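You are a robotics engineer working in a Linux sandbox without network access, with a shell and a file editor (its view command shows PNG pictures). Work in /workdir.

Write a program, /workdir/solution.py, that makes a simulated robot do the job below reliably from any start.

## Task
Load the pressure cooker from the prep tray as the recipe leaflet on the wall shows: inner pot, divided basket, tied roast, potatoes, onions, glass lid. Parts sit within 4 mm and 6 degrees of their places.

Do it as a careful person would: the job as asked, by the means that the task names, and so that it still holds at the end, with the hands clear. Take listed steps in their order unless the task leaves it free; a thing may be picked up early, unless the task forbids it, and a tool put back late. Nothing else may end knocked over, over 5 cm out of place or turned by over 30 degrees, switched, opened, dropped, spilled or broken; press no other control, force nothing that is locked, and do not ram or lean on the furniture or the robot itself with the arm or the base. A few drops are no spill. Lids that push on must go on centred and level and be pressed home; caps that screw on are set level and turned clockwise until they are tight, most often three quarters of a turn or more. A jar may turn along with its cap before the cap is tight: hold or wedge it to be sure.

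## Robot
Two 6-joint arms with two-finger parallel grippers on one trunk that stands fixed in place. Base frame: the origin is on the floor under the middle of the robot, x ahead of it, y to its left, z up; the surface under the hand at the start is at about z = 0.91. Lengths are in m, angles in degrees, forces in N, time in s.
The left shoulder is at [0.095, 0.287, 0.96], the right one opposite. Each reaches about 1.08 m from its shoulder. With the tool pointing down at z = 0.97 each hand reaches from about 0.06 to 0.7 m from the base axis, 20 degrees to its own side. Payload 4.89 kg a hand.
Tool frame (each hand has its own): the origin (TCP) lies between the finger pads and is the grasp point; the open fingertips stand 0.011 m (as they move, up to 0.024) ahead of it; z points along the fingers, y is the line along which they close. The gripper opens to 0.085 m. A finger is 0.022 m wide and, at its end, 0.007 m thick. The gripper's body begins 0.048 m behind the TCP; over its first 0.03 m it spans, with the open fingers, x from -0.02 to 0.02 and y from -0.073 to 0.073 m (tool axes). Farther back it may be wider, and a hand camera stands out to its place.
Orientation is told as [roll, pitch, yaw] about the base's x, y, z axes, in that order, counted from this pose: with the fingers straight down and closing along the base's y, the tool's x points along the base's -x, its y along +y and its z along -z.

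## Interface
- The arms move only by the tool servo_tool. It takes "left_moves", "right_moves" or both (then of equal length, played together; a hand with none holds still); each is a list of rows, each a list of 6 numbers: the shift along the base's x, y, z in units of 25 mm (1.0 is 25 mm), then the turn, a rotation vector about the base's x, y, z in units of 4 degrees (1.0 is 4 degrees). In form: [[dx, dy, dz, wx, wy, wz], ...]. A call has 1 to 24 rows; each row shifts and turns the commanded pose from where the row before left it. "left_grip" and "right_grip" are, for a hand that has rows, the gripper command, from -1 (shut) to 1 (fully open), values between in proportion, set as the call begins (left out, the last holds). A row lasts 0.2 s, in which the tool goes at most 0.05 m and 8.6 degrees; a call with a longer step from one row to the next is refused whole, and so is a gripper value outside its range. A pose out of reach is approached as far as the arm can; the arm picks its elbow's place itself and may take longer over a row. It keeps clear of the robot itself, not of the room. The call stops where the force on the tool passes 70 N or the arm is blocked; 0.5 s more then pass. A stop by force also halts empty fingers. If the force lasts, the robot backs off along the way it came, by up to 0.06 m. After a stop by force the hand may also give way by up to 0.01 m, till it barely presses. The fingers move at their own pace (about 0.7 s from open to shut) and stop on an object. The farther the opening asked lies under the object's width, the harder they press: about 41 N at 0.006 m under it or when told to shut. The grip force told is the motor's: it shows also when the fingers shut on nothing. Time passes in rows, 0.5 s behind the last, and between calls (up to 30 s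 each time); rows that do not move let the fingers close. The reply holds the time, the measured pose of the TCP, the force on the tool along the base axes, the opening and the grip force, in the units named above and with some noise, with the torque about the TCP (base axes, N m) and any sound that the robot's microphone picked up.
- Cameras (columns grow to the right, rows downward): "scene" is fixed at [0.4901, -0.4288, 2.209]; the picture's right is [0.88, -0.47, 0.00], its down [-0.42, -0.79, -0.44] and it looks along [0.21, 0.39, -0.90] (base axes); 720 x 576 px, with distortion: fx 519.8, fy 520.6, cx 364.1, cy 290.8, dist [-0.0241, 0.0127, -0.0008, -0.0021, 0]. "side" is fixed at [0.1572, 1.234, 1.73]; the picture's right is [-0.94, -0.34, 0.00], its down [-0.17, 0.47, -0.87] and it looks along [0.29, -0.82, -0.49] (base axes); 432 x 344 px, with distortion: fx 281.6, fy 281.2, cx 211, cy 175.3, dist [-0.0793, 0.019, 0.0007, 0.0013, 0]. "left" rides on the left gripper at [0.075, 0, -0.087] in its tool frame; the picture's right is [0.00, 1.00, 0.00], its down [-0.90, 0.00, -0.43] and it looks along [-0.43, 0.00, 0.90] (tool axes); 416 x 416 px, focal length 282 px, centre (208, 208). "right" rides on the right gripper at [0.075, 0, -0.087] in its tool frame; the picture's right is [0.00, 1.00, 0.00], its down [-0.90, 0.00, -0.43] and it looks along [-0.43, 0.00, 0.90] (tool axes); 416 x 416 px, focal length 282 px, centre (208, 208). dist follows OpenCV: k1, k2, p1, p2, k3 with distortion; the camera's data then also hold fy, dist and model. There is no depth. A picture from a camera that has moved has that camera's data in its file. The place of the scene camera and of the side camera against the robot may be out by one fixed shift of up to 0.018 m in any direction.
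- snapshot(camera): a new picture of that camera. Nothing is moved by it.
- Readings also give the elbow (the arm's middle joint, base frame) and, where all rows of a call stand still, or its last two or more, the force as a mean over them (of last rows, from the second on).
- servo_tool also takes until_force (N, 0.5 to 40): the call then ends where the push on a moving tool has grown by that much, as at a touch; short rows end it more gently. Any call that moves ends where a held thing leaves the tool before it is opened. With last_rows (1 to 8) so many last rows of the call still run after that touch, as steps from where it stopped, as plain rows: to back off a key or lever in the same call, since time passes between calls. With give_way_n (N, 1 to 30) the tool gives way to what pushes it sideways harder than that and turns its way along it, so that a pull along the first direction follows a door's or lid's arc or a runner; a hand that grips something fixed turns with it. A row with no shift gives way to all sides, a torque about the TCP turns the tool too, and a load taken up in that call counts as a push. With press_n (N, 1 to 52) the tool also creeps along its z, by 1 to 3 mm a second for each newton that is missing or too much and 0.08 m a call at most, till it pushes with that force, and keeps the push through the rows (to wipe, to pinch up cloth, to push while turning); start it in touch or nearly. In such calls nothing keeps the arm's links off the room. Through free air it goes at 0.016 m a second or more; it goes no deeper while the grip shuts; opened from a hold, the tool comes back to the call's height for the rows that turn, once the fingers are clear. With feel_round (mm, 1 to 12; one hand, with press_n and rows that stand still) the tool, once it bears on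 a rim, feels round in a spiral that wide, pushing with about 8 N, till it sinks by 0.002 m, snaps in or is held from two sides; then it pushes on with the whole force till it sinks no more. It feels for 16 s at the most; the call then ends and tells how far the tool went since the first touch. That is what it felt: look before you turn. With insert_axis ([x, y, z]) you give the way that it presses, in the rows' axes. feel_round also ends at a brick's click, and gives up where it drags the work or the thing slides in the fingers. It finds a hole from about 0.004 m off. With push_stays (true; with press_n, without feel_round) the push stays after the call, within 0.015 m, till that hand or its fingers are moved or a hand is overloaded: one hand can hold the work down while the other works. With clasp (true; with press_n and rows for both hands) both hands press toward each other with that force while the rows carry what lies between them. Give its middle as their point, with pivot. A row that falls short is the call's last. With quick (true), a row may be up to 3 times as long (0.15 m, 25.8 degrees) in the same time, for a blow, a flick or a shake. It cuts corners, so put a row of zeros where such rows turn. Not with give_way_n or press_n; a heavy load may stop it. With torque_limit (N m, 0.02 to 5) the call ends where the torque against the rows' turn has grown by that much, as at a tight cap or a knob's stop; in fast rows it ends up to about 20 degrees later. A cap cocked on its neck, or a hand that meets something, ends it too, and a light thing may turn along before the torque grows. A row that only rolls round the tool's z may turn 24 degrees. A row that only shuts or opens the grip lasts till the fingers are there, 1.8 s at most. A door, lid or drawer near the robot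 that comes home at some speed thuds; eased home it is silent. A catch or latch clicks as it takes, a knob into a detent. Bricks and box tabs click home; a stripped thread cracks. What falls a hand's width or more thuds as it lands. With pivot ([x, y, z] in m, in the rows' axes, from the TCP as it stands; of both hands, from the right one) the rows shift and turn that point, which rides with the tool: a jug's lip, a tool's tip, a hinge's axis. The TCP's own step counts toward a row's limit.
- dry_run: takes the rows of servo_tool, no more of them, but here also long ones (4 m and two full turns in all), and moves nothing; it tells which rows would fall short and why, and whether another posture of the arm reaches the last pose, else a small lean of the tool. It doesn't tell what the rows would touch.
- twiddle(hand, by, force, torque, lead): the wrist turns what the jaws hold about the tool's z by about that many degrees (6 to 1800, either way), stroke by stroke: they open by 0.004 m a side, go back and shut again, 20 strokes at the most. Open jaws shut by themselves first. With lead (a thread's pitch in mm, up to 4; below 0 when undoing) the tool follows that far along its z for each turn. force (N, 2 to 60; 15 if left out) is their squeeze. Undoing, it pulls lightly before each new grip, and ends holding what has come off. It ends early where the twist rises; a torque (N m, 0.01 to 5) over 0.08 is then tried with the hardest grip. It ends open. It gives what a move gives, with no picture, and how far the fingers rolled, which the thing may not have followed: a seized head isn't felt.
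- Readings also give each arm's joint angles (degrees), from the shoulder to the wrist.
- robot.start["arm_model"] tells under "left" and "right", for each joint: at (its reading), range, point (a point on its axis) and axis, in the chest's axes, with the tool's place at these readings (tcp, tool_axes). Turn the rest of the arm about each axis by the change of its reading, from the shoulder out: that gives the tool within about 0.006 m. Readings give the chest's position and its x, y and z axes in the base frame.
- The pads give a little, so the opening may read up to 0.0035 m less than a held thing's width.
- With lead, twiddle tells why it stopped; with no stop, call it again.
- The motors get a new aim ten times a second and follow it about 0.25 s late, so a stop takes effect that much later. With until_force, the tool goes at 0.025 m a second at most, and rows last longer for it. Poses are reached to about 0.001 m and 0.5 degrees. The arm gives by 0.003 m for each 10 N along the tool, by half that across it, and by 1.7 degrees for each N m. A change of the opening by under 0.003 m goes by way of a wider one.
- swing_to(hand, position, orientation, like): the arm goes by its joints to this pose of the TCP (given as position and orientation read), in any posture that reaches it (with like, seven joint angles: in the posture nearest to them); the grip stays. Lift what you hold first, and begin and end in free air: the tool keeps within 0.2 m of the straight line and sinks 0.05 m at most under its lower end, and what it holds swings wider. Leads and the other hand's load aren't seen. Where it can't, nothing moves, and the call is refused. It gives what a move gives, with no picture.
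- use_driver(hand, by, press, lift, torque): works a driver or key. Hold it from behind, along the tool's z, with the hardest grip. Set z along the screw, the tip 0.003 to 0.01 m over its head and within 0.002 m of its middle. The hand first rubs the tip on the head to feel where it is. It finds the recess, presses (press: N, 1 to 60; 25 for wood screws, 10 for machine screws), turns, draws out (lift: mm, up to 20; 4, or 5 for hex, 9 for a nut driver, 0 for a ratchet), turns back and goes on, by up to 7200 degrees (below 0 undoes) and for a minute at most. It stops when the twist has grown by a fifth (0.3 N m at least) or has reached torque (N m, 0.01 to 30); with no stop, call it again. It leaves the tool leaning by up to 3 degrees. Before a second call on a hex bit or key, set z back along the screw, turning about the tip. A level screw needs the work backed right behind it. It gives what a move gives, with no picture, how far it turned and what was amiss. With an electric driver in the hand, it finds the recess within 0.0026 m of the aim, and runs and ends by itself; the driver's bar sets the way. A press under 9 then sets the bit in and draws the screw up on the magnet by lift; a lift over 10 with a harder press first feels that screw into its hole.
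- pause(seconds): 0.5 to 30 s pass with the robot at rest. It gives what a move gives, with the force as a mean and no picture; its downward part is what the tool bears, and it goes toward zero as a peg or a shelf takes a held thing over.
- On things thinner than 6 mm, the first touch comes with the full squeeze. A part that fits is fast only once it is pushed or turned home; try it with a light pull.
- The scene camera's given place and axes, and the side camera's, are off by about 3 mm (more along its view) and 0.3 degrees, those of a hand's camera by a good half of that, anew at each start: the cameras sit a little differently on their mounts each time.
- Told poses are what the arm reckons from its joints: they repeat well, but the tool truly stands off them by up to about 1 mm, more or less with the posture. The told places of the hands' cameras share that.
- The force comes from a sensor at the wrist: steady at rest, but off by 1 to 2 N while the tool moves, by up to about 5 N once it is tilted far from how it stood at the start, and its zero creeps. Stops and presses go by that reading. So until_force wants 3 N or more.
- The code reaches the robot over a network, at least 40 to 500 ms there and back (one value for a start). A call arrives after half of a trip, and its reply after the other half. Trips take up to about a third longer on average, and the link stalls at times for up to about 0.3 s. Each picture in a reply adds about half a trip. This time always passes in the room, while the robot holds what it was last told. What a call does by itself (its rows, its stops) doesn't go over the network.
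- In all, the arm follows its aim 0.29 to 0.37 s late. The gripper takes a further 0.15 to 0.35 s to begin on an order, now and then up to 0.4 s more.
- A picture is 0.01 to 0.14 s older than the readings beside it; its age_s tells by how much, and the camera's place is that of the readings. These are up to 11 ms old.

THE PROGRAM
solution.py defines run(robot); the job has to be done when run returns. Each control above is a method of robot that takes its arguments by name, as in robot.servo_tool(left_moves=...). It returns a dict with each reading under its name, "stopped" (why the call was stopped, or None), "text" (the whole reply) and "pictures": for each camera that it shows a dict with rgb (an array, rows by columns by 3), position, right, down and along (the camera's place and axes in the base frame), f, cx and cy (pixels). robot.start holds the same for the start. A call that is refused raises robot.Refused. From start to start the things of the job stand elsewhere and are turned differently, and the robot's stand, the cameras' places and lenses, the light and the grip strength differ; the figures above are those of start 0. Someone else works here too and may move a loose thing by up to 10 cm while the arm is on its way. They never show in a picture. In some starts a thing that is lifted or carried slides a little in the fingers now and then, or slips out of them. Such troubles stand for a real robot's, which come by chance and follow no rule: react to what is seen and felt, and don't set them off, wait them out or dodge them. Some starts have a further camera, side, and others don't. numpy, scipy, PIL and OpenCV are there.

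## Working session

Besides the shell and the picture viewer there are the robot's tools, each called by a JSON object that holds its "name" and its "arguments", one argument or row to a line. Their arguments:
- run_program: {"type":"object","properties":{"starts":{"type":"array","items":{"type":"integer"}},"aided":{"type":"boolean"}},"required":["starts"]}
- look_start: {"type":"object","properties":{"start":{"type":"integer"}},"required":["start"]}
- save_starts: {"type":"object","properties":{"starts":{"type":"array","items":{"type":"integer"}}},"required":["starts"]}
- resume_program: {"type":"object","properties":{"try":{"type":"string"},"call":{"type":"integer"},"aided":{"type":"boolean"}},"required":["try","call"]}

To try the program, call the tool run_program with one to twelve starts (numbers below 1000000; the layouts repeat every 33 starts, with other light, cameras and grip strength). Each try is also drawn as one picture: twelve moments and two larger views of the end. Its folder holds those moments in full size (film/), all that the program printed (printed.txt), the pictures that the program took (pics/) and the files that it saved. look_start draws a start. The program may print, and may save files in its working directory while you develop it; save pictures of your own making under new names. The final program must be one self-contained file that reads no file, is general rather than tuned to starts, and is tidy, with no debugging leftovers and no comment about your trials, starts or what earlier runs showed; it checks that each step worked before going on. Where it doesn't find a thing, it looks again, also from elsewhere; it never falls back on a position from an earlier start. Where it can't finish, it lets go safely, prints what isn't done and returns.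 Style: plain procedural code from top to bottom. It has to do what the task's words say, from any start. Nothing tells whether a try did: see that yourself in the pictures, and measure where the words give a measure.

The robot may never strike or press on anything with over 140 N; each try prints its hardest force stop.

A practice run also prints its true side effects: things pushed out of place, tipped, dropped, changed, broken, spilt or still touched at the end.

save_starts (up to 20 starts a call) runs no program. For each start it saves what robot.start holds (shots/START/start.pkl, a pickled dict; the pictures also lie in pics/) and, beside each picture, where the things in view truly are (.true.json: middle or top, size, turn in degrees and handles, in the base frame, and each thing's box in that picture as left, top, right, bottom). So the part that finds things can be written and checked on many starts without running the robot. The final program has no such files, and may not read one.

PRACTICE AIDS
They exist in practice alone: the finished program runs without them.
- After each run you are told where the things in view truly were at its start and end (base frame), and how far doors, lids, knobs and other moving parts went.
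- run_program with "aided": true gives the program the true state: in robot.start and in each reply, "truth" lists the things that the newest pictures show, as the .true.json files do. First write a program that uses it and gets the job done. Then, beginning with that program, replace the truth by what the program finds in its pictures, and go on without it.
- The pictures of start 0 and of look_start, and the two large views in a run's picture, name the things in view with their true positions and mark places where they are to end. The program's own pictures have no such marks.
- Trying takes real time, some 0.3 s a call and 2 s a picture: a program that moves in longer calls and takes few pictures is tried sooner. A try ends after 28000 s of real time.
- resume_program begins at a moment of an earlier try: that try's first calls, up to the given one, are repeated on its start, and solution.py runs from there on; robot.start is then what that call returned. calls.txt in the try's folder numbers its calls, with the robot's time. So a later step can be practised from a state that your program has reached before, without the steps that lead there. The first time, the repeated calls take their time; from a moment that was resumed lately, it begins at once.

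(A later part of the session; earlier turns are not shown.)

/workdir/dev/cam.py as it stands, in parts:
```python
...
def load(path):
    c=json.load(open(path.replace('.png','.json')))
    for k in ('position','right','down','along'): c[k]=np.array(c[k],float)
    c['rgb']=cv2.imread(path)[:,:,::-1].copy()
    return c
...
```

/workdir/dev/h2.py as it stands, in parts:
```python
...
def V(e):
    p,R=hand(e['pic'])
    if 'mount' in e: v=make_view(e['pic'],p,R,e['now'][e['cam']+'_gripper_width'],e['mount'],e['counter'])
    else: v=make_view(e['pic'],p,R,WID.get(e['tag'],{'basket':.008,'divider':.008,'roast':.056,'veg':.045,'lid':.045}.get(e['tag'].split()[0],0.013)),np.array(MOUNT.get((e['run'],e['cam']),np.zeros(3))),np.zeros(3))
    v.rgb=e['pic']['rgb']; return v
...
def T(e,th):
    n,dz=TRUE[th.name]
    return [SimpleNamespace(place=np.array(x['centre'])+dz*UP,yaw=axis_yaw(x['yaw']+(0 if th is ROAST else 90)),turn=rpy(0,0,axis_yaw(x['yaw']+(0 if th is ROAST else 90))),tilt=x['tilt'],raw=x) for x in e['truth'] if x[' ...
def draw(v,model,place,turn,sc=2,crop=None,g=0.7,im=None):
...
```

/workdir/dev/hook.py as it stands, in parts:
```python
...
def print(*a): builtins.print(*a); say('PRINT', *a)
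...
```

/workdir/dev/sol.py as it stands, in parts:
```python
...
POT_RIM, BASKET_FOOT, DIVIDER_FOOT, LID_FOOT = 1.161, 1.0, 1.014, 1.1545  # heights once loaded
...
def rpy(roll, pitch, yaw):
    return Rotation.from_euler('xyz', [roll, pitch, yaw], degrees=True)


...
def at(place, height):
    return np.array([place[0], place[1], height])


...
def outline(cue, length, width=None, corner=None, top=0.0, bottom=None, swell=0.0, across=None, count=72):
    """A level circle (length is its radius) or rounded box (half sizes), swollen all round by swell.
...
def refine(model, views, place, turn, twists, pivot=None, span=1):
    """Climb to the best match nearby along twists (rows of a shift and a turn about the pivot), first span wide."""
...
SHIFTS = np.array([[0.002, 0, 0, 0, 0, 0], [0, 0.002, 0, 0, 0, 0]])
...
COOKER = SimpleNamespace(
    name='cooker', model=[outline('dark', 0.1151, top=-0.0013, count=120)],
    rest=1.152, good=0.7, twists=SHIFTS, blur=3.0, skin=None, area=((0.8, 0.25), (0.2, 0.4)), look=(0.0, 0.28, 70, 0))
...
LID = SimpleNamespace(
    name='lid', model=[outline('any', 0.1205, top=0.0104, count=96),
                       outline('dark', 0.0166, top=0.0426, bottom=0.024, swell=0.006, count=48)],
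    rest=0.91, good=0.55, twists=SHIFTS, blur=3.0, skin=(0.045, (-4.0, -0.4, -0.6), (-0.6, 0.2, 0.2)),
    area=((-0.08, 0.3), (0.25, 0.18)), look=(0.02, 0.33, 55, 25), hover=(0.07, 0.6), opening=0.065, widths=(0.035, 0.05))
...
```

```bash
cd /workdir && sed -n 760,1100p dev/sol.py; cat dev/hook.py; cat dev/t29.py
```

```text
    for tries_left in range(3, -1, -1):
        if not see_basket(job, peek(job)):
            return False
        place, yaw = job.basket.place, job.basket.yaw
        if gap(place, middle) < slack and abs(job.yaw - yaw) < 1200 * slack or not tries_left:
            break
        tips = in_basket(job, 0.085 - max(0, (place - middle) @ heading(yaw)), 0, 1.118)
        turn = rpy(0, min(-10, least_pitch(tips + 0.01 * heading(yaw), yaw, -0.022 * UP)), yaw)
        slide(job, tips + turn.apply(0.022 * UP), turn, (0.048, 0), place, middle, job.yaw - yaw)
    note_miss(job, BASKET.name, gap(place, job.cooker), job.yaw - yaw)
    return True


def in_basket(job, along, across, height):
    return spot(job.basket.place, job.basket.yaw, along, across, height)


def put_divider(job, side):
    """Take a divider by its tab and let it down into the basket's guides."""
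    fit = find(job, DIVIDER)
    slot = in_basket(job, -0.0008, side * 0.035, DIVIDER_FOOT)
    pitch = max(-9, least_pitch(at(slot, 1.155), 0))
    hold = grasp(job, DIVIDER, fit, fit.place + 0.082 * UP, rpy(0, pitch, axis_yaw(fit.yaw)), 0.007)
    lift(job, 1.29)
    turn = rpy(0, pitch, job.basket.yaw)
    move(job, 'left', at(slot, 1.2), turn, hold.offset, step=0.03)
    check_hold(job)
    move(job, 'left', at(slot, 1.1), turn, hold.offset, step=0.015)
    if lower(job, 'left', slot - 0.002 * UP, turn, hold.offset) > 0.015:
        raise Mishap('the divider misses its guides')
    shift(job, 'left', 0.001 * UP)
    release(job, 0.02)


def divider_placed(job, side):
    view = peek(job)
    see_basket(job, view)
    slot = in_basket(job, 0, side * 0.035, DIVIDER_FOOT)
    fit = refine(DIVIDER.model, [view], slot, job.basket.turn, SHIFTS)
    note_miss(job, job.step, gap(fit.place, slot))
    return fit.score > 0.8 * DIVIDER.good and gap(fit.place, slot) < 0.007


def put_roast(job):
    """Take the roast by its middle, lower it between the dividers' tabs and let it slide home between their plates."""
    if gap(job.basket.place, job.cooker) > 0.0028:
        basket_placed(job)
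    fit = find(job, ROAST)
    if job.relay is None:
        excess = max(0, gap(fit.place, SHOULDERS['left']) - 0.78)
        job.relay = fit.place + excess * unit(SHOULDERS['left'] - fit.place)
    hold = grasp(job, ROAST, fit, fit.place, rpy(0, 0, axis_yaw(fit.yaw)), 0.01)
    lift(job, 1.235)
    turn = rpy(0, 0, job.basket.yaw)
    move(job, 'left', in_basket(job, 0, 0, 1.22), turn, hold.offset, step=0.025)
    check_hold(job)
    move(job, 'left', in_basket(job, 0, 0, 1.15), turn, hold.offset, step=0.015)
    tcp, held = pose(job, 'left')
    twists = np.array([np.r_[held.apply(by), held.apply(about)] for by, about in
                       (([0.002, 0, 0], TCP), ([0, 0, 0.002], TCP), (TCP, [0, 1.5, 0]))])
    fit = refine(ROAST.model, [photo(job, 'left')], tcp + held.apply(hold.offset), held * hold.twist, twists, span=3)
    slid = held.inv().apply(fit.place - tcp)[0] - 0.0016 if fit.score > 0.2 else 0.0
    if lower(job, 'left', in_basket(job, -slid, 0, 1.1175), turn) > 0.006:
        raise Mishap('the roast does not pass between the dividers')
    release(job, 0.064)


def roast_placed(job):
    """Whether the roast lies between the dividers; if it lies to one side, it is first centred by its shoulders."""
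    for along in (0.042, -0.036, None):
        view = peek(job)
        see_basket(job, view)
        place, yaw = in_basket(job, 0, 0, ROAST_AXIS), job.basket.yaw
        fit = refine(LOADED_ROAST, [view], place, job.basket.turn, line(yaw), span=10)
        fit = refine(LOADED_ROAST, [view], fit.place, fit.turn, SHIFTS_AND_SPIN, span=3)
        if fit.score < 0.6:
            return False
        if abs((fit.place - place) @ heading(yaw + 90)) < 0.0018 or along is None:
            break
        pitch = least_pitch(in_basket(job, along, 0, 1.065), yaw, -0.02 * UP)
        tips, turn = in_basket(job, along, 0, 1.063 - 0.0002 * pitch), rpy(0, pitch, yaw)
        slide(job, tips + turn.apply(0.02 * UP), turn, (0.05, 0.036), tips, tips)
    note_miss(job, ROAST.name, gap(fit.place, place), fit.yaw - yaw)
    return True


def free_yaw(fit):
    """The yaw at which the fingers come down on the plainest ground beside a vegetable, clear of its neighbours."""
    others = [other.place for thing in (POTATO, ONION) for other in search(thing, [fit.view], fit.place, (0.09, 0.09))
              if other.score > 0.8 * thing.good and gap(other.place, fit.place) > 0.03]
    edges = np.linalg.norm(edge_field(fit.view, 'any', 2.0), axis=2)

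    def cost(yaw):
        prints = np.array([spot(fit.place, yaw, along, side * across, fit.place[2])
                           for along in (-0.012, 0, 0.012) for across in (0.032, 0.04, 0.048) for side in (1, -1)])
        room = min([0.04] + [gap(point, other) for point in prints for other in others])
        return sample(edges, project(fit.view, prints)).mean() - 100 * room + 0.002 * abs(yaw)

    return min(range(-75, 76, 15), key=cost)


def fetch(job, thing, fit):
    """With the right hand, bring a vegetable to where the roast lay."""
    hold = grasp(job, thing, fit, fit.place, rpy(0, 0, free_yaw(fit)), 0.016)
    lift(job, 1.05)
    place = at(job.relay, thing.rest)
    move(job, 'right', at(place, 1.03), rpy(0, 0, 0), hold.offset, step=0.03)
    check_hold(job)
    move(job, 'right', place + 0.025 * UP, offset=hold.offset, step=0.015)
    lower(job, 'right', place + 0.001 * UP, offset=hold.offset, guard=4)
    release(job, thing.opening, 1.1)
    job.leads[thing.name][0], job.lifted = place, False


def vegetable_place(job, side, end):
    """The place in the far (end 1) or near (-1) half of a side's compartment."""
    return in_basket(job, 0.0255 * end, 0.0638 * side, VEGETABLE_MIDDLE)


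def vegetable_turn(job, side, end, alone):
    """The hand's roll, pitch and yaw that fit between the walls there, with or without a neighbour."""
    roll, pitch, skew = (9, -14, 15) if alone else (0, -13, 23)
    return -roll * end * side, pitch, job.basket.yaw + side * (90 - skew * end)


def put_vegetable(job, thing, side, end):
    """Lower a vegetable to its place, the far one first; the near one only as deep as the far one lets the fingers."""
    fit = find(job, thing)
    if job.hand == 'right':
        fetch(job, thing, fit)
        fit = find(job, thing)
    if job.hand == 'right':
        raise Mishap(f'the {thing.name} is still out of reach')
    roll, pitch, yaw = vegetable_turn(job, side, end, end > 0)
    turn = rpy(roll, pitch, free_yaw(fit))
    hold = grasp(job, thing, fit, fit.place + turn.apply([0.004, 0, 0]), turn, 0.018)
    lift(job, CLEAR)
    place = vegetable_place(job, side, end) + (0.004 if end > 0 else 0.0145) * UP
    move(job, 'left', at(place, 1.205), rpy(roll, pitch, yaw), hold.offset, step=0.03)
    check_hold(job)
    move(job, 'left', at(place, 1.12), offset=hold.offset, step=0.015)
    if lower(job, 'left', place, offset=hold.offset, guard=5) > 0.025:
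        raise Mishap(f'the {thing.name} does not pass into its compartment')
    release(job, 0.0495)


def see_vegetables(job, side):
    """The fits, best first, of what lies in a side's compartment, with the holes in its floor smoothed away."""
    view = peek(job, 0.035 * side)
    see_basket(job, view)
    view.tones, view.edges = cv2.medianBlur(view.tones, 5), {}
    fits = [refine(LOADED_VEGETABLE, [view], in_basket(job, along, 0.063 * side, VEGETABLE_MIDDLE), rpy(0, 0, 0),
                   SHIFTS, span=4) for along in (0.027, 0.009, -0.009, -0.027)]
    return distinct(fit for fit in fits if fit.score > 0.58)


def vegetable_placed(job, thing, side, end):
    """Whether the compartment holds what it should by now; what is off its place is first slid there by its top."""
    ends = (1,) if end > 0 else (1, -1)
    for tries_left in range(4, -1, -1):
        fits = see_vegetables(job, side)
        if len(fits) < len(ends):
            return False
        places = dict(zip(ends, sorted((fit.place for fit in fits[:len(ends)]), key=lambda place: -place[0])))
        miss, end = max((gap(places[end], vegetable_place(job, side, end)), end) for end in ends)
        if miss < 0.0023 or not tries_left:
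            break
        turn = rpy(*vegetable_turn(job, side, end, len(ends) == 1))
        tcp = at(places[end], 1.042 if len(ends) == 1 else 1.043) + turn.apply([0.005, 0, 0.0215])
        slide(job, tcp, turn, (0.0455, 0.033), places[end], vegetable_place(job, side, end))
    note_miss(job, thing.name, miss)
    return True


def take_lid(job, fit):
    return grasp(job, LID, fit, fit.place + 0.035 * UP, rpy(0, -25, 25), 0.017)


def vent_spin(job, fit):
    """The turn that brings the lid's vent to the cooker's right, where the lid's flats face the pot's."""
    spins = np.arange(-40, 41)
    scores = match(VENT, [fit.view], [fit.place + 0.085 * heading(job.yaw - 90 - spin) for spin in spins], fit.turn)
    return spins[scores.argmax()] if scores.max() > 0.45 else 0


def press_down(job, rows):
    """Play rows with a light push downward; give the height of the TCP after them."""
    for first in range(0, len(rows), 24):
        servo(job, 'left', rows[first:first + 24], press_n=8, insert_axis=[0, 0, -1])
    return pose(job, 'left')[0][2]


def seat_lid(job, turn):
    """Feel the height of the pot's rim, then stir the held lid about on it, at several turns, until it sinks in."""
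    offset, still = job.hold.offset, np.zeros((8, 6))
    aside = job.pot + 0.01 * turn.apply([0, 1, 0])
    move(job, 'left', at(aside, POT_RIM + 0.015), turn, offset, step=0.01)
    check_hold(job)
    lower(job, 'left', at(aside, POT_RIM - 0.005), turn, offset, step=0.003, guard=5)
    on_rim = pose(job, 'left')[0][2]
    stir = rows_between([(0.0028 * sway * heading(30 * n), rpy(0, 0, 2 * sway * np.sin(0.4 * n)))
                         for n, sway in enumerate(np.sin(np.linspace(0, np.pi, 49)))])
    for spin in FACET * np.array([0, 0.25, -0.25, 0.5]):
        move(job, 'left', at(pose(job, 'left')[0], on_rim + 0.005), step=0.004)
        turned = rpy(0, 0, spin) * turn
        move(job, 'left', at(job.pot - turned.apply(offset), on_rim + 0.003), turned, step=0.004)
        job.lid_sunk = any(press_down(job, rows) < on_rim - 0.0045 for rows in (still, stir))
        if job.lid_sunk:
            break
    release(job, LID.opening, 1.3)


def put_lid(job):
    """Centre the load while the pot is still open, then take the lid by its knob and seat it in the pot's mouth."""
    if job.lid_sunk is None:
        basket_placed(job, 0.002)
        job.lid_sunk = False
    fit = find(job, LID)
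    spin = vent_spin(job, fit)
    hold = take_lid(job, fit)
    lift(job, hold.tcp[2] + 0.035)
    clear = np.array([min(hold.tcp[0], job.cooker[0] - 0.12), hold.tcp[1], hold.tcp[2] + 0.06])
    move(job, 'left', clear, step=0.02)
    move(job, 'left', at(clear, 1.25), step=0.025)
    check_hold(job)
    move(job, 'left', at(job.pot, 1.195), rpy(0, 0, spin) * hold.turn, hold.offset, step=0.025)
    seat_lid(job, job.turns['left'])


def lid_placed(job):
    """Whether the lid is on the pot; it is first seated again if it has not sunk in, and drawn to the middle."""
    for tries_left in range(3, -1, -1):
        view = look_at_cooker(job)
        start = at(job.pot, LID_FOOT if job.lid_sunk else POT_RIM - 0.001)
        fit = refine(LID.model[1:], [view], start, rpy(0, 0, 0), SHIFTS, span=8)
        if fit.score < LID.good:
            return False
        middle = at(job.cooker, LID_FOOT)
        if job.lid_sunk and gap(fit.place, middle) < 0.0019 or not tries_left:
            break
        fit.view = view
        hold = take_lid(job, fit)
        if job.lid_sunk:
            tcp, by = pose(job, 'left')[0], middle - fit.place
            move(job, 'left', tcp + by + 0.0015 * unit(by), step=0.001)
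            move(job, 'left', tcp + by, step=0.001)
            release(job, LID.opening, 1.3)
        else:
            shift(job, 'left', 0.015 * UP, step=0.005)
            seat_lid(job, rpy(0, 0, vent_spin(job, fit)) * hold.turn)
    note_miss(job, LID.name, np.linalg.norm(fit.place - middle))
    return True


STEPS = [
    ('find the cooker', COOKER, find_cooker, cooker_found, ()),
    ('inner pot', POT, put_pot, pot_placed, ()),
    ('basket', BASKET, put_basket, basket_placed, ()),
    ('left divider', DIVIDER, put_divider, divider_placed, (1,)),
    ('right divider', DIVIDER, put_divider, divider_placed, (-1,)),
    ('roast', ROAST, put_roast, roast_placed, ()),
    ('first potato', POTATO, put_vegetable, vegetable_placed, (POTATO, -1, 1)),
    ('second potato', POTATO, put_vegetable, vegetable_placed, (POTATO, -1, -1)),
    ('first onion', ONION, put_vegetable, vegetable_placed, (ONION, 1, 1)),
    ('second onion', ONION, put_vegetable, vegetable_placed, (ONION, 1, -1)),
    ('lid', LID, put_lid, lid_placed, ()),
]


def work_at(job, name, thing, put, placed, details):
    """Do a step until its check passes, letting go safely after each mishap; what was lifted is looked for first."""
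    job.step, job.lifted = name, False
    for _ in range(8):
        try:
            if not job.lifted:
                put(job, *details)
            if placed(job, *details):
                job.leads[thing.name] = job.leads[thing.name][1:]
                return True
            print(f'{name}: not seen in its place')
            job.lifted = False
        except (Mishap, job.robot.Refused) as mishap:
            print(f'{name}: {mishap}')
            let_go(job)
    return False


def run(robot):
    job = SimpleNamespace(robot=robot, now=robot.start, hand='left', hold=None, surveys=0, leads={}, flaws={},
                          cooker=None, relay=None, lid_sunk=None, mounts={},
                          turns={hand: rpy(0, 0, 0) for hand in SHOULDERS},
                          counter={hand: np.zeros(3) for hand in SHOULDERS})
    to_do = list(STEPS)
    try:
        survey(job)
        while to_do and work_at(job, *to_do[0]):
            to_do.pop(0)
        park(job, job.hand)
    except (Mishap, Missing, robot.Refused) as trouble:
        print(f'Stopping: {trouble}')
    for name, flaw in job.flaws.items():
        print(f'{name}: {flaw}')
    print('Not done: ' + ', '.join(step[0] for step in to_do) if to_do else 'The cooker is loaded.')


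# ======== dev hook (logging only)
import builtins, inspect, io, pickle, traceback, time
np.set_printoptions(precision=1, suppress=True, linewidth=220)
BUF = io.StringIO(); LOG = []; H = SimpleNamespace(calls=0, truth=[], job=None, c=None)
def say(*a): builtins.print(*a, file=BUF)
def print(*a): builtins.print(*a); say('PRINT', *a)
TRUE = {'cooker': ('pressure cooker', .121), 'inner pot': ('inner pot', .083), 'basket': ('roasting basket', -.065), 'divider': ('basket divider', -.041),
        'roast': ('tied roast', 0), 'potato': ('red potato', 0), 'onion': ('white onion', 0), 'lid': ('glass lid', -.0245)}
def callers(n=3):
    f = [s.function for s in inspect.stack(0) if not s.function.startswith(('_', '<')) and s.function not in ('callers', 'run', 'work_at')]
    f = f[:next((i for i, x in enumerate(f) if x not in globals()), len(f))]
    return '<'.join(f[:n])
class Spy:
    def __init__(s, r): s.r = r; s.start = r.start; s.Refused = r.Refused
    def __getattr__(s, k):
        def _f(**kw):
            H.calls += 1; out = getattr(s.r, k)(**kw)
            if k == 'snapshot':
                t = out.get('truth', []); H.truth = t if isinstance(t, list) else t['things']; cam = kw['camera']; j = H.job
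                LOG.append(dict(tag=callers(5), call=H.calls, cam=cam, pic=dict(out['pictures'][cam]), truth=H.truth, now={a: b for a, b in j.now.items() if a not in ('pictures', 'truth', 'arm_model')}, mount=j.mounts.get(cam), counter=j.counter.get(cam)))
                for x in H.truth:
                    if x['name'] == 'pressure cooker' and H.c is None: H.c = at(x['centre'], 0)
            return out
        return _f
def mm(v): return str(np.round(np.array(v) * 1000, 1).tolist()).replace(' ', '')
def _wrap(name, after):
    f = globals()[name]
    def _g(*a, **k):
        try: out = f(*a, **k)
        except Mishap as e:
            if name == 'servo': say('   #%d MISHAP' % H.calls, callers(), str(e)[:60], _state(a[0], a[1]))
            raise
        after(out, *a, **k); return out
    globals()[name] = _g
def _state(j, h):
    r = j.now; return 't%.0f p%s o%s F%s w%.4f g%.0f %s' % (r['time_s'], mm(r[h + '_position'] - (H.c if H.c is not None else 0)), r[h + '_orientation'], r[h + '_force'], r[h + '_gripper_width'], r[h + '_grip_force'], [l for l in r['text'].split('\n') if 'hud' in l or 'ound:' in l] or '')
def _fit(out, model, views, *a, **k):
    c = callers()
    if c.startswith('search'): return
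    th = [t for t in (COOKER, POT, BASKET, DIVIDER, ROAST, POTATO, ONION, LID) if t.model is model or t is BASKET and model is LOADED_BASKET or t is ROAST and model is LOADED_ROAST or t is POT and model is HELD_POT or t is LID and model[0] is LID.model[1]]
    if th: _report(c, th[0], out, ' last %.2f' % match(model, views[-1:], out.place, out.turn)[0] if len(views) > 1 else '')
def _report(c, th, out, extra=''):
    n, dz = TRUE[th.name]; t = sorted([x for x in H.truth if x['name'] == n], key=lambda x: gap(x['centre'], out.place))
    s = '   #%d %s %s score %.2f%s' % (H.calls, c, th.name, out.score, extra)
    if t:
        t = t[0]; s += ' err %s' % mm(out.place - t['centre'] - dz * UP) + (' yaw %.1f' % axis_yaw(out.yaw - t['yaw'] - (0 if th is ROAST else 90)) if len(th.twists) > 2 else '')
        s += ' TRUE %s y%d t%d' % (mm(np.array(t['centre']) - (H.c if H.c is not None else 0)), t['yaw'], t['tilt'])
    say(s)
_wrap('refine', _fit)
_wrap('look_closely', lambda out, j, h, th, g: _report('close ' + h, th, out) if out else say('   #%d close: no' % H.calls, th.name, g.round(2).tolist()))
_wrap('servo', lambda out, j, h, *a, **k: out and say('   #%d touch' % H.calls, callers(), _state(j, h)))
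_wrap('squeeze', lambda out, j, th: say('   #%d shut' % H.calls, _state(j, j.hand)))
_wrap('survey', lambda out, j: say('#%d survey' % H.calls, {k: [p[:2].round(2).tolist() for p in v] for k, v in j.leads.items()}, {k: mm(v) for k, v in j.mounts.items()}))
_wrap('press_down', lambda out, j, rows: say('   press', len(rows), _state(j, 'left')))
_wrap('see_vegetables', lambda out, j, side: [_report('veg', POTATO if side < 0 else ONION, f, ' rel %s' % mm(j.basket.turn.inv().apply(f.place - j.basket.place)[:2])) for f in out])
_wrap('vent_spin', lambda out, *a: say('   vent', out))
_wrap('free_yaw', lambda out, *a: say('   yaw', out))
_release = release
def release(job, *a): say('   #%d release' % H.calls, callers(), _state(job, job.hand)); _release(job, *a)
_work_at, _survey, _run = work_at, survey, run
def work_at(job, name, *a): say('#%d STEP' % H.calls, name, 't%.0f' % job.now['time_s']); return _work_at(job, name, *a)
def survey(job): H.job = job; _survey(job)
def run(robot):
    try: _run(Spy(robot))
    except Exception: print(traceback.format_exc())
    finally: pickle.dump(LOG, open('log.pkl', 'wb')); open('notes.txt', 'w').write(BUF.getvalue())
import sys,glob; sys.path.insert(0,'/workdir/dev')
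from h2 import *
BACK = np.array([[x, 0.0265 * np.sin(a), 0.0255 * np.cos(a)] for x in np.arange(-0.052, -0.005, 0.001) for a in np.radians(np.arange(-45, 46, 2))])
def marbling(view, place, turn):
    r = sample(view.tones[..., 1], project(view, place + turn.apply(BACK))).reshape(-1, 46)
    r = r - cv2.GaussianBlur(r, (0, 0), 5)
    r -= r.mean(1, keepdims=True)
    return unit(r.ravel())
for d in sorted(glob.glob('/workdir/runs/02[58]_*')+glob.glob('/workdir/runs/034*')):
    L=pickle.load(open(d+'/log.pkl','rb'))
    E=[e for e in L if 'photo<put_roast' in e['tag']]
    if not E: continue
    e=E[0]; t=T(e,ROAST)[0]; v=V(e); tcp,held=v.tcp,v.turn
    twists = np.array([np.r_[held.apply(by), held.apply(about)] for by, about in (([0.002, 0, 0], TCP), ([0, 0, 0.002], TCP), (TCP, [0, 1.5, 0]))])
    f=refine(ROAST.model,[v],tcp-0.01*UP,held,twists,span=3)
    h=[x for x in L if 'photo<grasp<put_roast' in x['tag']][-1]; vh=V(h); th=T(h,ROAST)[0]
    g=refine(ROAST.model,[vh],th.place,th.turn,SHIFTS_AND_SPIN)
    ref=marbling(vh,g.place,g.turn)
    best=max((marbling(v,f.place+f.turn.apply([dx,0,0]),f.turn*rpy(r,0,0))@ref,r,dx) for r in np.arange(-20,20,0.5) for dx in (-0.002,-0.001,0,0.001,0.002))
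    a=[x for x in L if 'roast_placed' in x['tag']][0]; ta=T(a,ROAST)[0]; b=T(a,BASKET)[0]
    print(d[-11:],'tilt',t.tilt,'pitch %.1f'%f.turn.as_euler('xyz',degrees=True)[1],'ncc %.2f roll %.1f dx %.3f'%best,'->',(ta.place-b.place)[:2]*1000,ta.tilt)
```

```bash
cd /workdir && python3 dev/t29.py; cat dev/h2.py; cat dev/lid.py; cat dev/ed.py; cat dev/n.sh; ls runs | tail -30
```

```text
/025_start0 tilt 0 pitch -0.0 ncc 0.82 roll -1.5 dx 0.001 -> [-3.  0.] 0
/025_start1 tilt 0 pitch -0.1 ncc 0.82 roll -1.5 dx 0.001 -> [-2.  1.] 0
025_start21 tilt 5 pitch -5.5 ncc 0.74 roll -1.0 dx 0.001 -> [-3.  4.] 0
025_start23 tilt 3 pitch -4.1 ncc 0.49 roll 1.5 dx 0.002 -> [-2.  0.] 0
025_start24 tilt 1 pitch -1.5 ncc 0.79 roll 2.0 dx 0.001 -> [-3. -1.] 0
/025_start3 tilt 2 pitch -2.2 ncc 0.77 roll 2.0 dx 0.001 -> [0. 0.] 0
/025_start6 tilt 5 pitch -5.3 ncc 0.75 roll 0.0 dx 0.001 -> [-2.  0.] 0
/025_start8 tilt 6 pitch -6.3 ncc 0.80 roll 0.5 dx 0.001 -> [-1.  0.] 0
028_start35 tilt 1 pitch -1.3 ncc 0.77 roll 0.0 dx 0.001 -> [-2.  0.] 0
028_start37 tilt 0 pitch 0.4 ncc 0.84 roll -1.0 dx 0.001 -> [1. 2.] 0
028_start38 tilt 3 pitch -0.1 ncc 0.73 roll -6.0 dx 0.001 -> [ 1. -5.] 0
028_start40 tilt 0 pitch 0.6 ncc 0.77 roll 1.5 dx 0.001 -> [0. 0.] 0
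028_start44 tilt 0 pitch -0.9 ncc 0.71 roll -2.5 dx 0.001 -> [0. 0.] 0
028_start46 tilt 0 pitch -0.6 ncc 0.74 roll -1.5 dx 0.001 -> [-1. -1.] 0
028_start63 tilt 6 pitch -8.1 ncc 0.78 roll 0.0 dx 0.001 -> [1. 0.] 0
034_start38 tilt 0 pitch -0.8 ncc 0.76 roll -2.5 dx 0.001 -> [-1.  0.] 0
034_start44 tilt 0 pitch -0.7 ncc 0.70 roll -2.5 dx 0.001 -> [0. 1.] 0
034_start45 tilt 3 pitch -0.8 ncc 0.76 roll 2.5 dx 0.001 -> [-2.  5.] 0
034_start46 tilt 0 pitch -1.1 ncc 0.75 roll -1.5 dx 0.002 -> [-1.  0.] 0
034_start69 tilt 1 pitch 0.1 ncc 0.80 roll -1.0 dx 0.001 -> [0. 0.] 0
034_start71 tilt 0 pitch -0.4 ncc 0.78 roll 0.5 dx 0.001 -> [ 1. -1.] 0
034_start75 tilt 5 pitch -0.8 ncc 0.77 roll 4.0 dx 0.001 -> [ 0. -5.] 25
034_start80 tilt 5 pitch -5.2 ncc 0.80 roll 2.0 dx 0.001 -> [ 1. -1.] 0
import sys; sys.path.insert(0,'/workdir/dev')
from lm import *
from st import hand
import sol; from sol import *
import os
np.set_printoptions(precision=1,suppress=True,linewidth=200)
MOUNT=pickle.load(open('/workdir/dev/mounts.pkl','rb'))
WID={'survey':.085,'panel':.085,'cooker':.085,'pot':.085,'pot pre':.04,'pot placed':.085,'basket':.085,'basket pre':.035,'basket placed':.085,'divider':.085,'divider pre':.03,'divider placed':.085,'roast':.085,'roast pre':.085,'roast placed':.085,'veg':.085,'veg pre':.062,'veg placed':.085,'lid':.085,'lid pre':.065,'lid placed':.085}
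def V(e):
    p,R=hand(e['pic'])
    if 'mount' in e: v=make_view(e['pic'],p,R,e['now'][e['cam']+'_gripper_width'],e['mount'],e['counter'])
    else: v=make_view(e['pic'],p,R,WID.get(e['tag'],{'basket':.008,'divider':.008,'roast':.056,'veg':.045,'lid':.045}.get(e['tag'].split()[0],0.013)),np.array(MOUNT.get((e['run'],e['cam']),np.zeros(3))),np.zeros(3))
    v.rgb=e['pic']['rgb']; return v
TRUE = {'cooker': ('pressure cooker', .121), 'inner pot': ('inner pot', .083), 'basket': ('roasting basket', -.065), 'divider': ('basket divider', -.041),
        'roast': ('tied roast', 0), 'potato': ('red potato', 0), 'onion': ('white onion', 0), 'lid': ('glass lid', -.0245)}
def T(e,th):
    n,dz=TRUE[th.name]
    return [SimpleNamespace(place=np.array(x['centre'])+dz*UP,yaw=axis_yaw(x['yaw']+(0 if th is ROAST else 90)),turn=rpy(0,0,axis_yaw(x['yaw']+(0 if th is ROAST else 90))),tilt=x['tilt'],raw=x) for x in e['truth'] if x['name']==n]
def draw(v,model,place,turn,sc=2,crop=None,g=0.7,im=None):
    if im is None: im=cv2.resize((255*(v.rgb/255.)**g*(0.6+0.4*v.free[...,None])).astype(np.uint8),None,fx=sc,fy=sc,interpolation=cv2.INTER_CUBIC)
    A=[]
    for part in model:
        u,n=trace(part,v,place[None],turn.as_matrix()[None]); A.append(u[0])
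        for q in u[0]: cv2.circle(im,(int((q[0]+.5)*sc*4),int((q[1]+.5)*sc*4)),4,(0,255,0),-1,shift=2)
    if crop:
        A=np.vstack(A); c=np.clip(((A.max(0)+A.min(0))/2*sc).astype(int),crop//2,416*sc-crop//2); im=im[c[1]-crop//2:c[1]+crop//2,c[0]-crop//2:c[0]+crop//2]
    return im
import glob,re,sys
for d in sorted(sum((glob.glob('runs/%s_*'%r) for r in sys.argv[1:]),[])):
    N=open(d+'/notes.txt').read()
    if 'STEP lid' not in N: continue
    N=N[N.index('STEP lid'):]
    z=[float(m) for m in re.findall(r'touch \S*lower<seat_lid\S* t\d+ p\[[-\d.]+,[-\d.]+,([\d.]+)\]',N)]
    pr=re.findall(r'press (\d+) t\d+ p\[([-\d.]+),([-\d.]+),([\d.]+)\]',N)
    w=re.findall(r'w(0\.04\d+)',N)
    print(d[5:],' '.join('%s:%.1f'%(n,float(h)-z[-1]) for n,x,y,h in pr) if z else '?',w[:1]+w[-1:],
      'pot',*[' '.join(x) for x in re.findall(r'pot_placed<basket_placed<put_lid.*TRUE (\S+),\S+ (\S+)',N)[-1:]],'| lid',
      *['e%s T%s;'%x for x in re.findall(r'\d lid_placed lid score \S+ err (\S+),\S+ TRUE (\S+ \S+)',N)][:3])
import sys
def edit(pairs, path='/workdir/dev/sol.py'):
    s=open(path).read()
    for a,b in pairs:
        assert s.count(a)==1,(s.count(a),a)
        s=s.replace(a,b)
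    open(path,'w').write(s)
def redef(name,new,path='/workdir/dev/sol.py'):
    s=open(path).read(); i=s.index('\ndef %s('%name)+1; j=s.find('\n\n\n',i); j=len(s) if j<0 else j
    open(path,'w').write(s[:i]+new.strip('\n')+(s[j:] or '\n'))
#!/bin/bash
# n.sh RUN from-step to-step
sed -n "/STEP $2/,/STEP ${3:-zzz}/p" /workdir/runs/$1/notes.txt | grep -v "survey {" | sed 's/release release</rel /; s/touch move</touch /; s/, /,/g; s/^  *//' | cut -c1-${W:-150}
025_start23
025_start24
025_start3
025_start6
025_start8
026_start21
027_start21
028_start35
028_start37
028_start38
028_start40
028_start44
028_start45
028_start46
028_start63
029_start45
030_start38
031_start38
032_start38
033_start38
034_start38
034_start44
034_start45
034_start46
034_start69
034_start71
034_start75
034_start80
035_start75
036_start75
```

```bash
cd /workdir && W=200 dev/n.sh 034_start75 'roast' 'first potato'; W=200 dev/n.sh 034_start75 'lid' | head -70; python3 dev/lid.py 028 034
```

```text
#176 STEP roast t374
#179 close left roast score 0.89 err [-1.4,-0.2,0.0] yaw -0.4 TRUE [-309.0,-266.0,942.0] y3 t0
#181 grasp<put_roast roast score 0.81 last 0.76 err [-1.1,-0.3,0.0] yaw -0.1 TRUE [-309.0,-266.0,942.0] y3 t0
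#188 shut t393 p[-309.8,-266.6,953.0] o[-0.5,-0.2,2.8] F[0.1,-0.6,2.9] w0.0557 g16 
#194 put_roast roast score 0.50 err [0.5,0.0,-2.2] yaw -0.3 TRUE [0.0,0.0,1146.0] y-1 t5
#195 rel put_roast t412 p[0.0,-0.2,1116.9] o[0.2,0.1,-0.8] F[0.0,-1.1,-3.4] w0.0557 g16 
#203 see_basket<roast_placed basket score 1.21 err [-0.3,-0.1,0.0] yaw 0.1 TRUE [-1.0,0.0,1065.0] y89 t0
#203 roast_placed roast score 0.56 err [1.6,4.8,-1.0] yaw 0.1 TRUE [-1.0,-5.0,1043.0] y-1 t25
#203 roast_placed roast score 0.70 err [1.0,-1.0,-1.0] yaw 4.5 TRUE [-1.0,-5.0,1043.0] y-1 t25
#211 rel slide<roast_placed t438 p[40.9,-0.9,1084.8] o[0.0,-0.2,-0.9] F[0.0,-2.3,7.4] w0.0385 g4 
#219 see_basket<roast_placed basket score 1.16 err [-1.3,0.1,0.0] yaw 0.0 TRUE [0.0,0.0,1065.0] y89 t0
#219 roast_placed roast score 0.57 err [0.0,5.1,0.0] yaw 0.0 TRUE [-1.0,-5.0,1042.0] y-1 t36
#219 roast_placed roast score 0.70 err [0.0,2.2,0.0] yaw 5.1 TRUE [-1.0,-5.0,1042.0] y-1 t36
#227 rel slide<roast_placed t465 p[-37.3,1.3,1084.3] o[-0.1,-0.1,-1.5] F[1.4,-2.7,4.9] w0.0367 g2 
#235 see_basket<roast_placed basket score 1.26 err [-0.4,-0.1,0.0] yaw 0.0 TRUE [-1.0,1.0,1065.0] y88 t0
#235 roast_placed roast score 0.65 err [0.4,0.9,0.0] yaw 1.0 TRUE [-2.0,0.0,1042.0] y-3 t36
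#235 roast_placed roast score 0.71 err [0.4,0.1,0.0] yaw 4.4 TRUE [-2.0,0.0,1042.0] y-3 t36
#235 STEP first potato t479
#365 STEP lid t778
#367 pot_placed<basket_placed<put_lid inner pot score 1.53 err [-1.5,0.3,-0.0] TRUE [1.0,0.0,1078.0] y-92 t0
#371 see_basket<basket_placed<put_lid basket score 1.24 err [-0.5,-0.2,0.0] yaw 0.4 TRUE [-1.0,1.0,1065.0] y88 t0
#374 close left lid score 1.10 err [-1.3,-0.7,-0.5] TRUE [-10.0,296.0,935.0] y-90 t0
vent -1
#377 grasp<take_lid<put_lid lid score 1.00 last 1.07 err [-0.1,0.4,-0.5] TRUE [-10.0,296.0,935.0] y-90 t0
#380 shut t801 p[-17.4,293.3,961.5] o[0.0,-25.2,25.4] F[-2.5,0.0,5.5] w0.0449 g30 
#387 touch lower<seat_lid t819 p[-11.2,7.1,1222.1] o[-0.2,-25.3,24.3] F[0.0,0.5,-1.7] w0.0440 g28 
#388 touch lower<seat_lid t820 p[-11.4,6.6,1222.1] o[-0.2,-25.3,24.2] F[-0.5,0.6,-0.5] w0.0440 g29 
press 8 t825 p[-6.7,-2.4,1221.6] o[-0.3,-25.1,24.3] F[0.7,1.1,3.4] w0.0440 g29 
press 48 t836 p[-7.6,-2.7,1220.8] o[-0.1,-25.1,23.9] F[0.8,1.2,3.5] w0.0440 g28 
press 8 t841 p[-7.2,-3.3,1221.1] o[-0.1,-25.2,28.5] F[0.3,1.0,3.7] w0.0440 g28 
press 48 t852 p[-8.0,-2.2,1216.8] o[0.2,-25.0,28.9] F[-1.9,1.5,2.9] w0.0440 g29 
#398 rel seat_lid<put_lid t852 p[-8.0,-2.2,1216.8] o[0.2,-25.0,28.9] F[-1.9,1.5,2.9] w0.0440 g29 
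#404 lid_placed lid score 1.10 err [0.4,-0.0,-2.0] TRUE [-4.0,0.0,1181.0] y-95 t1
#407 grasp<take_lid<lid_placed lid score 0.79 last 0.56 err [-1.3,-0.0,-2.0] TRUE [-4.0,0.0,1181.0] y-95 t1
PRINT lid: the lid is no longer where it was seen
#407 rel let_go t865 p[-36.6,-15.1,1268.5] o[0.2,-25.2,25.0] F[0.5,0.4,1.2] w0.0651 g0 
#412 lid_placed lid score 1.07 err [0.5,-0.0,-2.0] TRUE [-4.0,0.0,1181.0] y-95 t1
#415 grasp<take_lid<lid_placed lid score 0.81 last 0.60 err [-0.5,-0.4,-2.0] TRUE [-4.0,0.0,1181.0] y-95 t1
PRINT lid: the lid is no longer where it was seen
#415 rel let_go t875 p[-36.5,-15.0,1268.8] o[0.1,-24.8,25.2] F[-0.2,0.2,0.5] w0.0651 g0 
#420 lid_placed lid score 1.09 err [0.1,0.1,-2.0] TRUE [-4.0,0.0,1181.0] y-95 t1
#423 grasp<take_lid<lid_placed lid score 0.81 last 0.56 err [-1.3,-0.0,-2.0] TRUE [-4.0,0.0,1181.0] y-95 t1
PRINT lid: the lid is no longer where it was seen
#423 rel let_go t885 p[-37.0,-16.2,1269.0] o[0.0,-25.1,24.7] F[0.4,1.0,1.0] w0.0651 g0 
#428 lid_placed lid score 1.08 err [-0.0,0.1,-2.0] TRUE [-4.0,0.0,1181.0] y-95 t1
#431 grasp<take_lid<lid_placed lid score 0.81 last 0.60 err [-1.4,0.1,-2.0] TRUE [-4.0,0.0,1181.0] y-95 t1
PRINT lid: the lid is no longer where it was seen
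#431 rel let_go t894 p[-37.3,-15.2,1268.6] o[0.4,-24.9,24.6] F[-0.2,0.7,1.1] w0.0651 g0 
#436 lid_placed lid score 1.14 err [-0.0,0.3,-2.0] TRUE [-4.0,0.0,1181.0] y-95 t1
#439 grasp<take_lid<lid_placed lid score 0.78 last 0.56 err [-1.4,0.3,-2.0] TRUE [-4.0,0.0,1181.0] y-95 t1
PRINT lid: the lid is no longer where it was seen
#439 rel let_go t904 p[-38.1,-15.3,1268.3] o[-0.5,-25.3,25.1] F[0.4,0.3,0.8] w0.0651 g0 
#444 lid_placed lid score 1.10 err [0.3,0.3,-2.0] TRUE [-4.0,0.0,1181.0] y-95 t1
#447 grasp<take_lid<lid_placed lid score 0.79 last 0.62 err [-0.1,-0.5,-2.0] TRUE [-4.0,0.0,1181.0] y-95 t1
PRINT lid: the lid is no longer where it was seen
#447 rel let_go t914 p[-37.9,-15.0,1268.7] o[0.2,-25.1,25.1] F[0.5,0.4,0.3] w0.0651 g0 
#452 lid_placed lid score 1.12 err [-0.1,-0.0,-2.0] TRUE [-4.0,0.0,1181.0] y-95 t1
#455 grasp<take_lid<lid_placed lid score 0.81 last 0.63 err [0.1,-0.3,-2.0] TRUE [-4.0,0.0,1181.0] y-95 t1
PRINT lid: the lid is no longer where it was seen
#455 rel let_go t924 p[-37.5,-15.5,1268.8] o[0.0,-24.6,25.1] F[0.0,0.6,0.8] w0.0651 g0 
#460 lid_placed lid score 1.13 err [-0.3,0.3,-2.0] TRUE [-4.0,0.0,1181.0] y-95 t1
#463 grasp<take_lid<lid_placed lid score 0.79 last 0.56 err [-1.4,0.1,-2.0] TRUE [-4.0,0.0,1181.0] y-95 t1
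PRINT lid: the lid is no longer where it was seen
#463 rel let_go t934 p[-37.3,-15.9,1268.5] o[0.1,-25.0,24.9] F[0.3,0.1,0.3] w0.0651 g0 
PRINT Not done: lid
028_start35 8:-3.5 48:-6.4 ['0.0449', '0.0449'] pot [0.0,-1.0 y-92 | lid e[-0.4,-0.6 T[-1.0,-1.0,1179.0] y-91; e[-0.2,-0.6 T[1.0,-1.0,1179.0] y-91;
028_start37 8:-3.6 48:-6.1 ['0.0448', '0.0448'] pot [-1.0,0.0 y-92 | lid e[-3.3,-0.2 T[-1.0,0.0,1179.0] y-91; e[-2.8,-0.0 T[2.0,1.0,1179.0] y-91;
028_start40 8:-3.0 48:-6.2 ['0.0448', '0.0448'] pot [0.0,0.0 y-92 | lid e[-0.2,0.2 T[-2.0,0.0,1179.0] y-91; e[-0.7,-0.1 T[0.0,1.0,1179.0] y-91;
028_start44 8:-3.6 48:-6.6 ['0.0448', '0.0448'] pot [1.0,1.0 y-2 | lid e[-1.0,0.3 T[1.0,0.0,1179.0] y-91;
028_start63 8:-1.7 48:-6.6 ['0.0449', '0.0449'] pot [-1.0,-1.0 y-92 | lid e[0.1,0.1 T[-4.0,-3.0,1179.0] y-91; e[0.4,-0.6 T[0.0,0.0,1179.0] y-90;
034_start38 8:-2.8 48:-6.2 ['0.0448', '0.0448'] pot [0.0,0.0 y-92 | lid e[-0.1,0.4 T[-1.0,0.0,1179.0] y-90;
034_start44 8:-3.7 48:-6.4 ['0.0448', '0.0448'] pot [-1.0,0.0 y-2 | lid e[-0.2,0.4 T[-2.0,-1.0,1179.0] y-91; e[-0.5,0.4 T[1.0,0.0,1179.0] y-91;
034_start45 8:-6.5 ['0.0448', '0.0448'] pot [-2.0,0.0 y88 | lid e[-1.7,0.3 T[-2.0,0.0,1179.0] y-91; e[-1.8,-0.1 T[1.0,0.0,1179.0] y-91;
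034_start46 8:-1.9 48:-6.5 ['0.0448', '0.0448'] pot [0.0,-1.0 y160 | lid e[-0.7,-0.1 T[-1.0,-1.0,1179.0] y-91; e[-0.4,0.7 T[0.0,0.0,1179.0] y-91;
034_start69 8:-2.8 48:-6.8 ['0.0449', '0.0445'] pot [-2.0,0.0 y-92 | lid e[-2.5,-0.6 T[-2.0,-1.0,1179.0] y-92; e[-2.2,-0.5 T[1.0,0.0,1179.0] y-93;
034_start71 8:-2.6 48:-6.5 ['0.0449', '0.0449'] pot [2.0,0.0 y-92 | lid e[-1.3,-1.0 T[2.0,0.0,1179.0] y-92;
034_start75 8:-0.5 48:-1.3 8:-1.0 48:-5.3 ['0.0449', '0.0440'] pot [1.0,0.0 y-92 | lid e[0.4,-0.0 T[-4.0,0.0,1181.0] y-95; e[0.5,-0.0 T[-4.0,0.0,1181.0] y-95; e[0.1,0.1 T[-4.0,0.0,1181.0] y-95;
034_start80 8:-2.7 48:-6.4 ['0.0448', '0.0448'] pot [1.0,-1.0 y-94 | lid e[-0.9,0.4 T[1.0,-1.0,1179.0] y-92;
```

```bash
cd /workdir && cat > dev/t30.py <<'EOF'
import sys,glob; sys.path.insert(0,'/workdir/dev')
from h2 import *
ims=[]
RIM=[outline('any', 0.1205, top=0.0104, count=96)]
for d in sorted(glob.glob('/workdir/runs/02[5-9]_*')+glob.glob('/workdir/runs/034*')):
    try: L=pickle.load(open(d+'/log.pkl','rb'))
    except Exception: continue
    E=[e for e in L if 'look_at_cooker<lid_placed' in e['tag']][:2]
    for e in E:
        v=V(e); t=T(e,LID)[0]; c=T(e,COOKER)[0]
        st=at(t.place,LID_FOOT)
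        k=refine(LID.model[1:],[v],st,rpy(0,0,0),SHIFTS,span=8)
        f=refine(LID.model,[v],k.place,k.turn,SHIFTS,span=2)
        r=refine(RIM,[v],k.place,k.turn,SHIFTS,span=2)
        E0=[x for x in L if 'find_cooker' in x['tag']]
        if E0:
            v0=V(E0[-1]); c0=refine(COOKER.model,[v0],T(E0[-1],COOKER)[0].place,rpy(0,0,0),SHIFTS); ce=(c0.place-c.place)[:2]*1000
        else: ce=None
        print(d[-11:],'knob',(k.place-t.place)[:2]*1000,'%.2f'%k.score,'full',(f.place-t.place)[:2]*1000,'%.2f'%f.score,'rim',(r.place-t.place)[:2]*1000,'%.2f'%r.score,'cooker err',ce)
        if e is E[0] and d[-11:] in('028_start37','034_start69','034_start45','034_start38'): ims.append(draw(v,LID.model,t.place,t.turn,sc=2,crop=600))
cv2.imwrite('/workdir/view/a.png',np.vstack([np.hstack(ims[:2]),np.hstack(ims[2:4])])[...,::-1])
EOF
python3 dev/t30.py
```

```text
/025_start0 knob [-2.5 -1.5] 1.18 full [-1.9 -1.7] 1.25 rim [-1.7 -1.9] 1.34 cooker err [-0.7 -2.1]
/025_start1 knob [-0.5  0.4] 1.15 full [-0.1  0.5] 1.21 rim [0.  0.5] 1.27 cooker err [0.7 0. ]
025_start21 knob [0.1 1.4] 1.31 full [-0.4  1.5] 1.26 rim [-0.6  1.5] 1.25 cooker err [0.  1.4]
025_start23 knob [-0.6  1. ] 1.29 full [-1.2  0.9] 1.26 rim [-1.3  1. ] 1.30 cooker err [-0.5  0.6]
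025_start24 knob [-0.5 -1. ] 1.26 full [-0.9 -1.1] 1.21 rim [-1.  -1.3] 1.22 cooker err [-0.7 -1.3]
/025_start3 knob [ 0.  -0.6] 1.26 full [-0.5 -0.9] 1.16 rim [-0.7 -0.7] 1.14 cooker err [ 0.4 -1. ]
/025_start6 knob [-1.  -0.7] 1.22 full [-1.4 -0.7] 1.27 rim [-1.5 -0.6] 1.33 cooker err [-0.4 -0.3]
/025_start8 knob [-1.  -0.3] 1.19 full [-1.3 -0.1] 1.17 rim [-1.4 -0.1] 1.16 cooker err [ 0.  -0.3]
028_start35 knob [-0.4 -0.6] 1.33 full [-0.3 -0.6] 1.29 rim [-0.3 -0.6] 1.27 cooker err [ 0.4 -0.7]
028_start35 knob [-0.3 -0.5] 1.29 full [-0.4 -0.7] 1.26 rim [-0.5 -0.7] 1.26 cooker err [ 0.4 -0.7]
028_start37 knob [-3.3 -0.3] 1.33 full [-3.  0.] 1.32 rim [-2.8  0.1] 1.33 cooker err [-1.  -0.4]
028_start37 knob [-2.7  0. ] 1.32 full [-2.5  0.3] 1.33 rim [-2.5  0.4] 1.35 cooker err [-1.  -0.4]
028_start40 knob [-0.2  0.3] 1.15 full [-0.7  0.5] 1.07 rim [1.  0.1] 1.09 cooker err [-0.1  0.9]
028_start40 knob [-0.7 -0.1] 1.16 full [-1.3  0.1] 1.16 rim [-1.4  0.3] 1.19 cooker err [-0.1  0.9]
028_start44 knob [-0.9  0.4] 1.04 full [-0.6  0.3] 1.16 rim [-0.5  0.4] 1.23 cooker err [0.5 0.5]
028_start63 knob [0.  0.1] 1.30 full [-0.9  0. ] 1.10 rim [-1.3 -0.1] 1.10 cooker err [ 0.  -0.3]
028_start63 knob [ 0.3 -0.6] 1.28 full [-0.9 -0.6] 1.12 rim [-1.1 -0.6] 1.17 cooker err [ 0.  -0.3]
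034_start38 knob [-0.1  0.4] 1.18 full [-0.1  0.9] 1.04 rim [-0.3  0.9] 0.98 cooker err [0.5 0.3]
034_start44 knob [-0.2  0.4] 1.04 full [0.1 0.3] 1.15 rim [0.3 0.4] 1.24 cooker err [0.5 0.4]
034_start44 knob [-0.5  0.4] 1.05 full [-0.1  0.4] 1.21 rim [0.  0.4] 1.32 cooker err [0.5 0.4]
034_start45 knob [-1.6  0.3] 1.22 full [-1.3  0.3] 1.25 rim [-1.1  0.1] 1.28 cooker err [-0.4  0. ]
034_start45 knob [-1.7 -0.1] 1.22 full [-1.6  0. ] 1.32 rim [-1.6  0. ] 1.38 cooker err [-0.4  0. ]
034_start46 knob [-0.9 -0.1] 1.14 full [-1.  0.] 1.16 rim [-1.  0.] 1.17 cooker err [0.  0.1]
034_start46 knob [-0.3  0.7] 1.17 full [-0.5  0.7] 1.24 rim [-0.6  0.9] 1.29 cooker err [0.  0.1]
034_start69 knob [-2.5 -0.6] 1.34 full [-2.2 -0.6] 1.35 rim [-2.2 -0.7] 1.36 cooker err [-1.  -0.6]
034_start69 knob [-2.3 -0.5] 1.33 full [-2.1 -0.5] 1.34 rim [-2.1 -0.5] 1.34 cooker err [-1.  -0.6]
034_start71 knob [-1.3 -1. ] 1.31 full [-1.1 -1.1] 1.39 rim [-1.  -1.1] 1.45 cooker err [-0.3 -1.4]
034_start75 knob [0.4 0. ] 1.10 full [-1.   0.4] 1.02 rim [-1.2  0.7] 1.02 cooker err [-0.6 -0.3]
034_start75 knob [ 0.5 -0.1] 1.07 full [-0.7  0.3] 1.03 rim [-0.9  0.3] 1.06 cooker err [-0.6 -0.3]
034_start80 knob [-1.   0.4] 1.24 full [-1.4  0.7] 1.19 rim [-1.5  0.9] 1.20 cooker err [0.3 0.3]
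```

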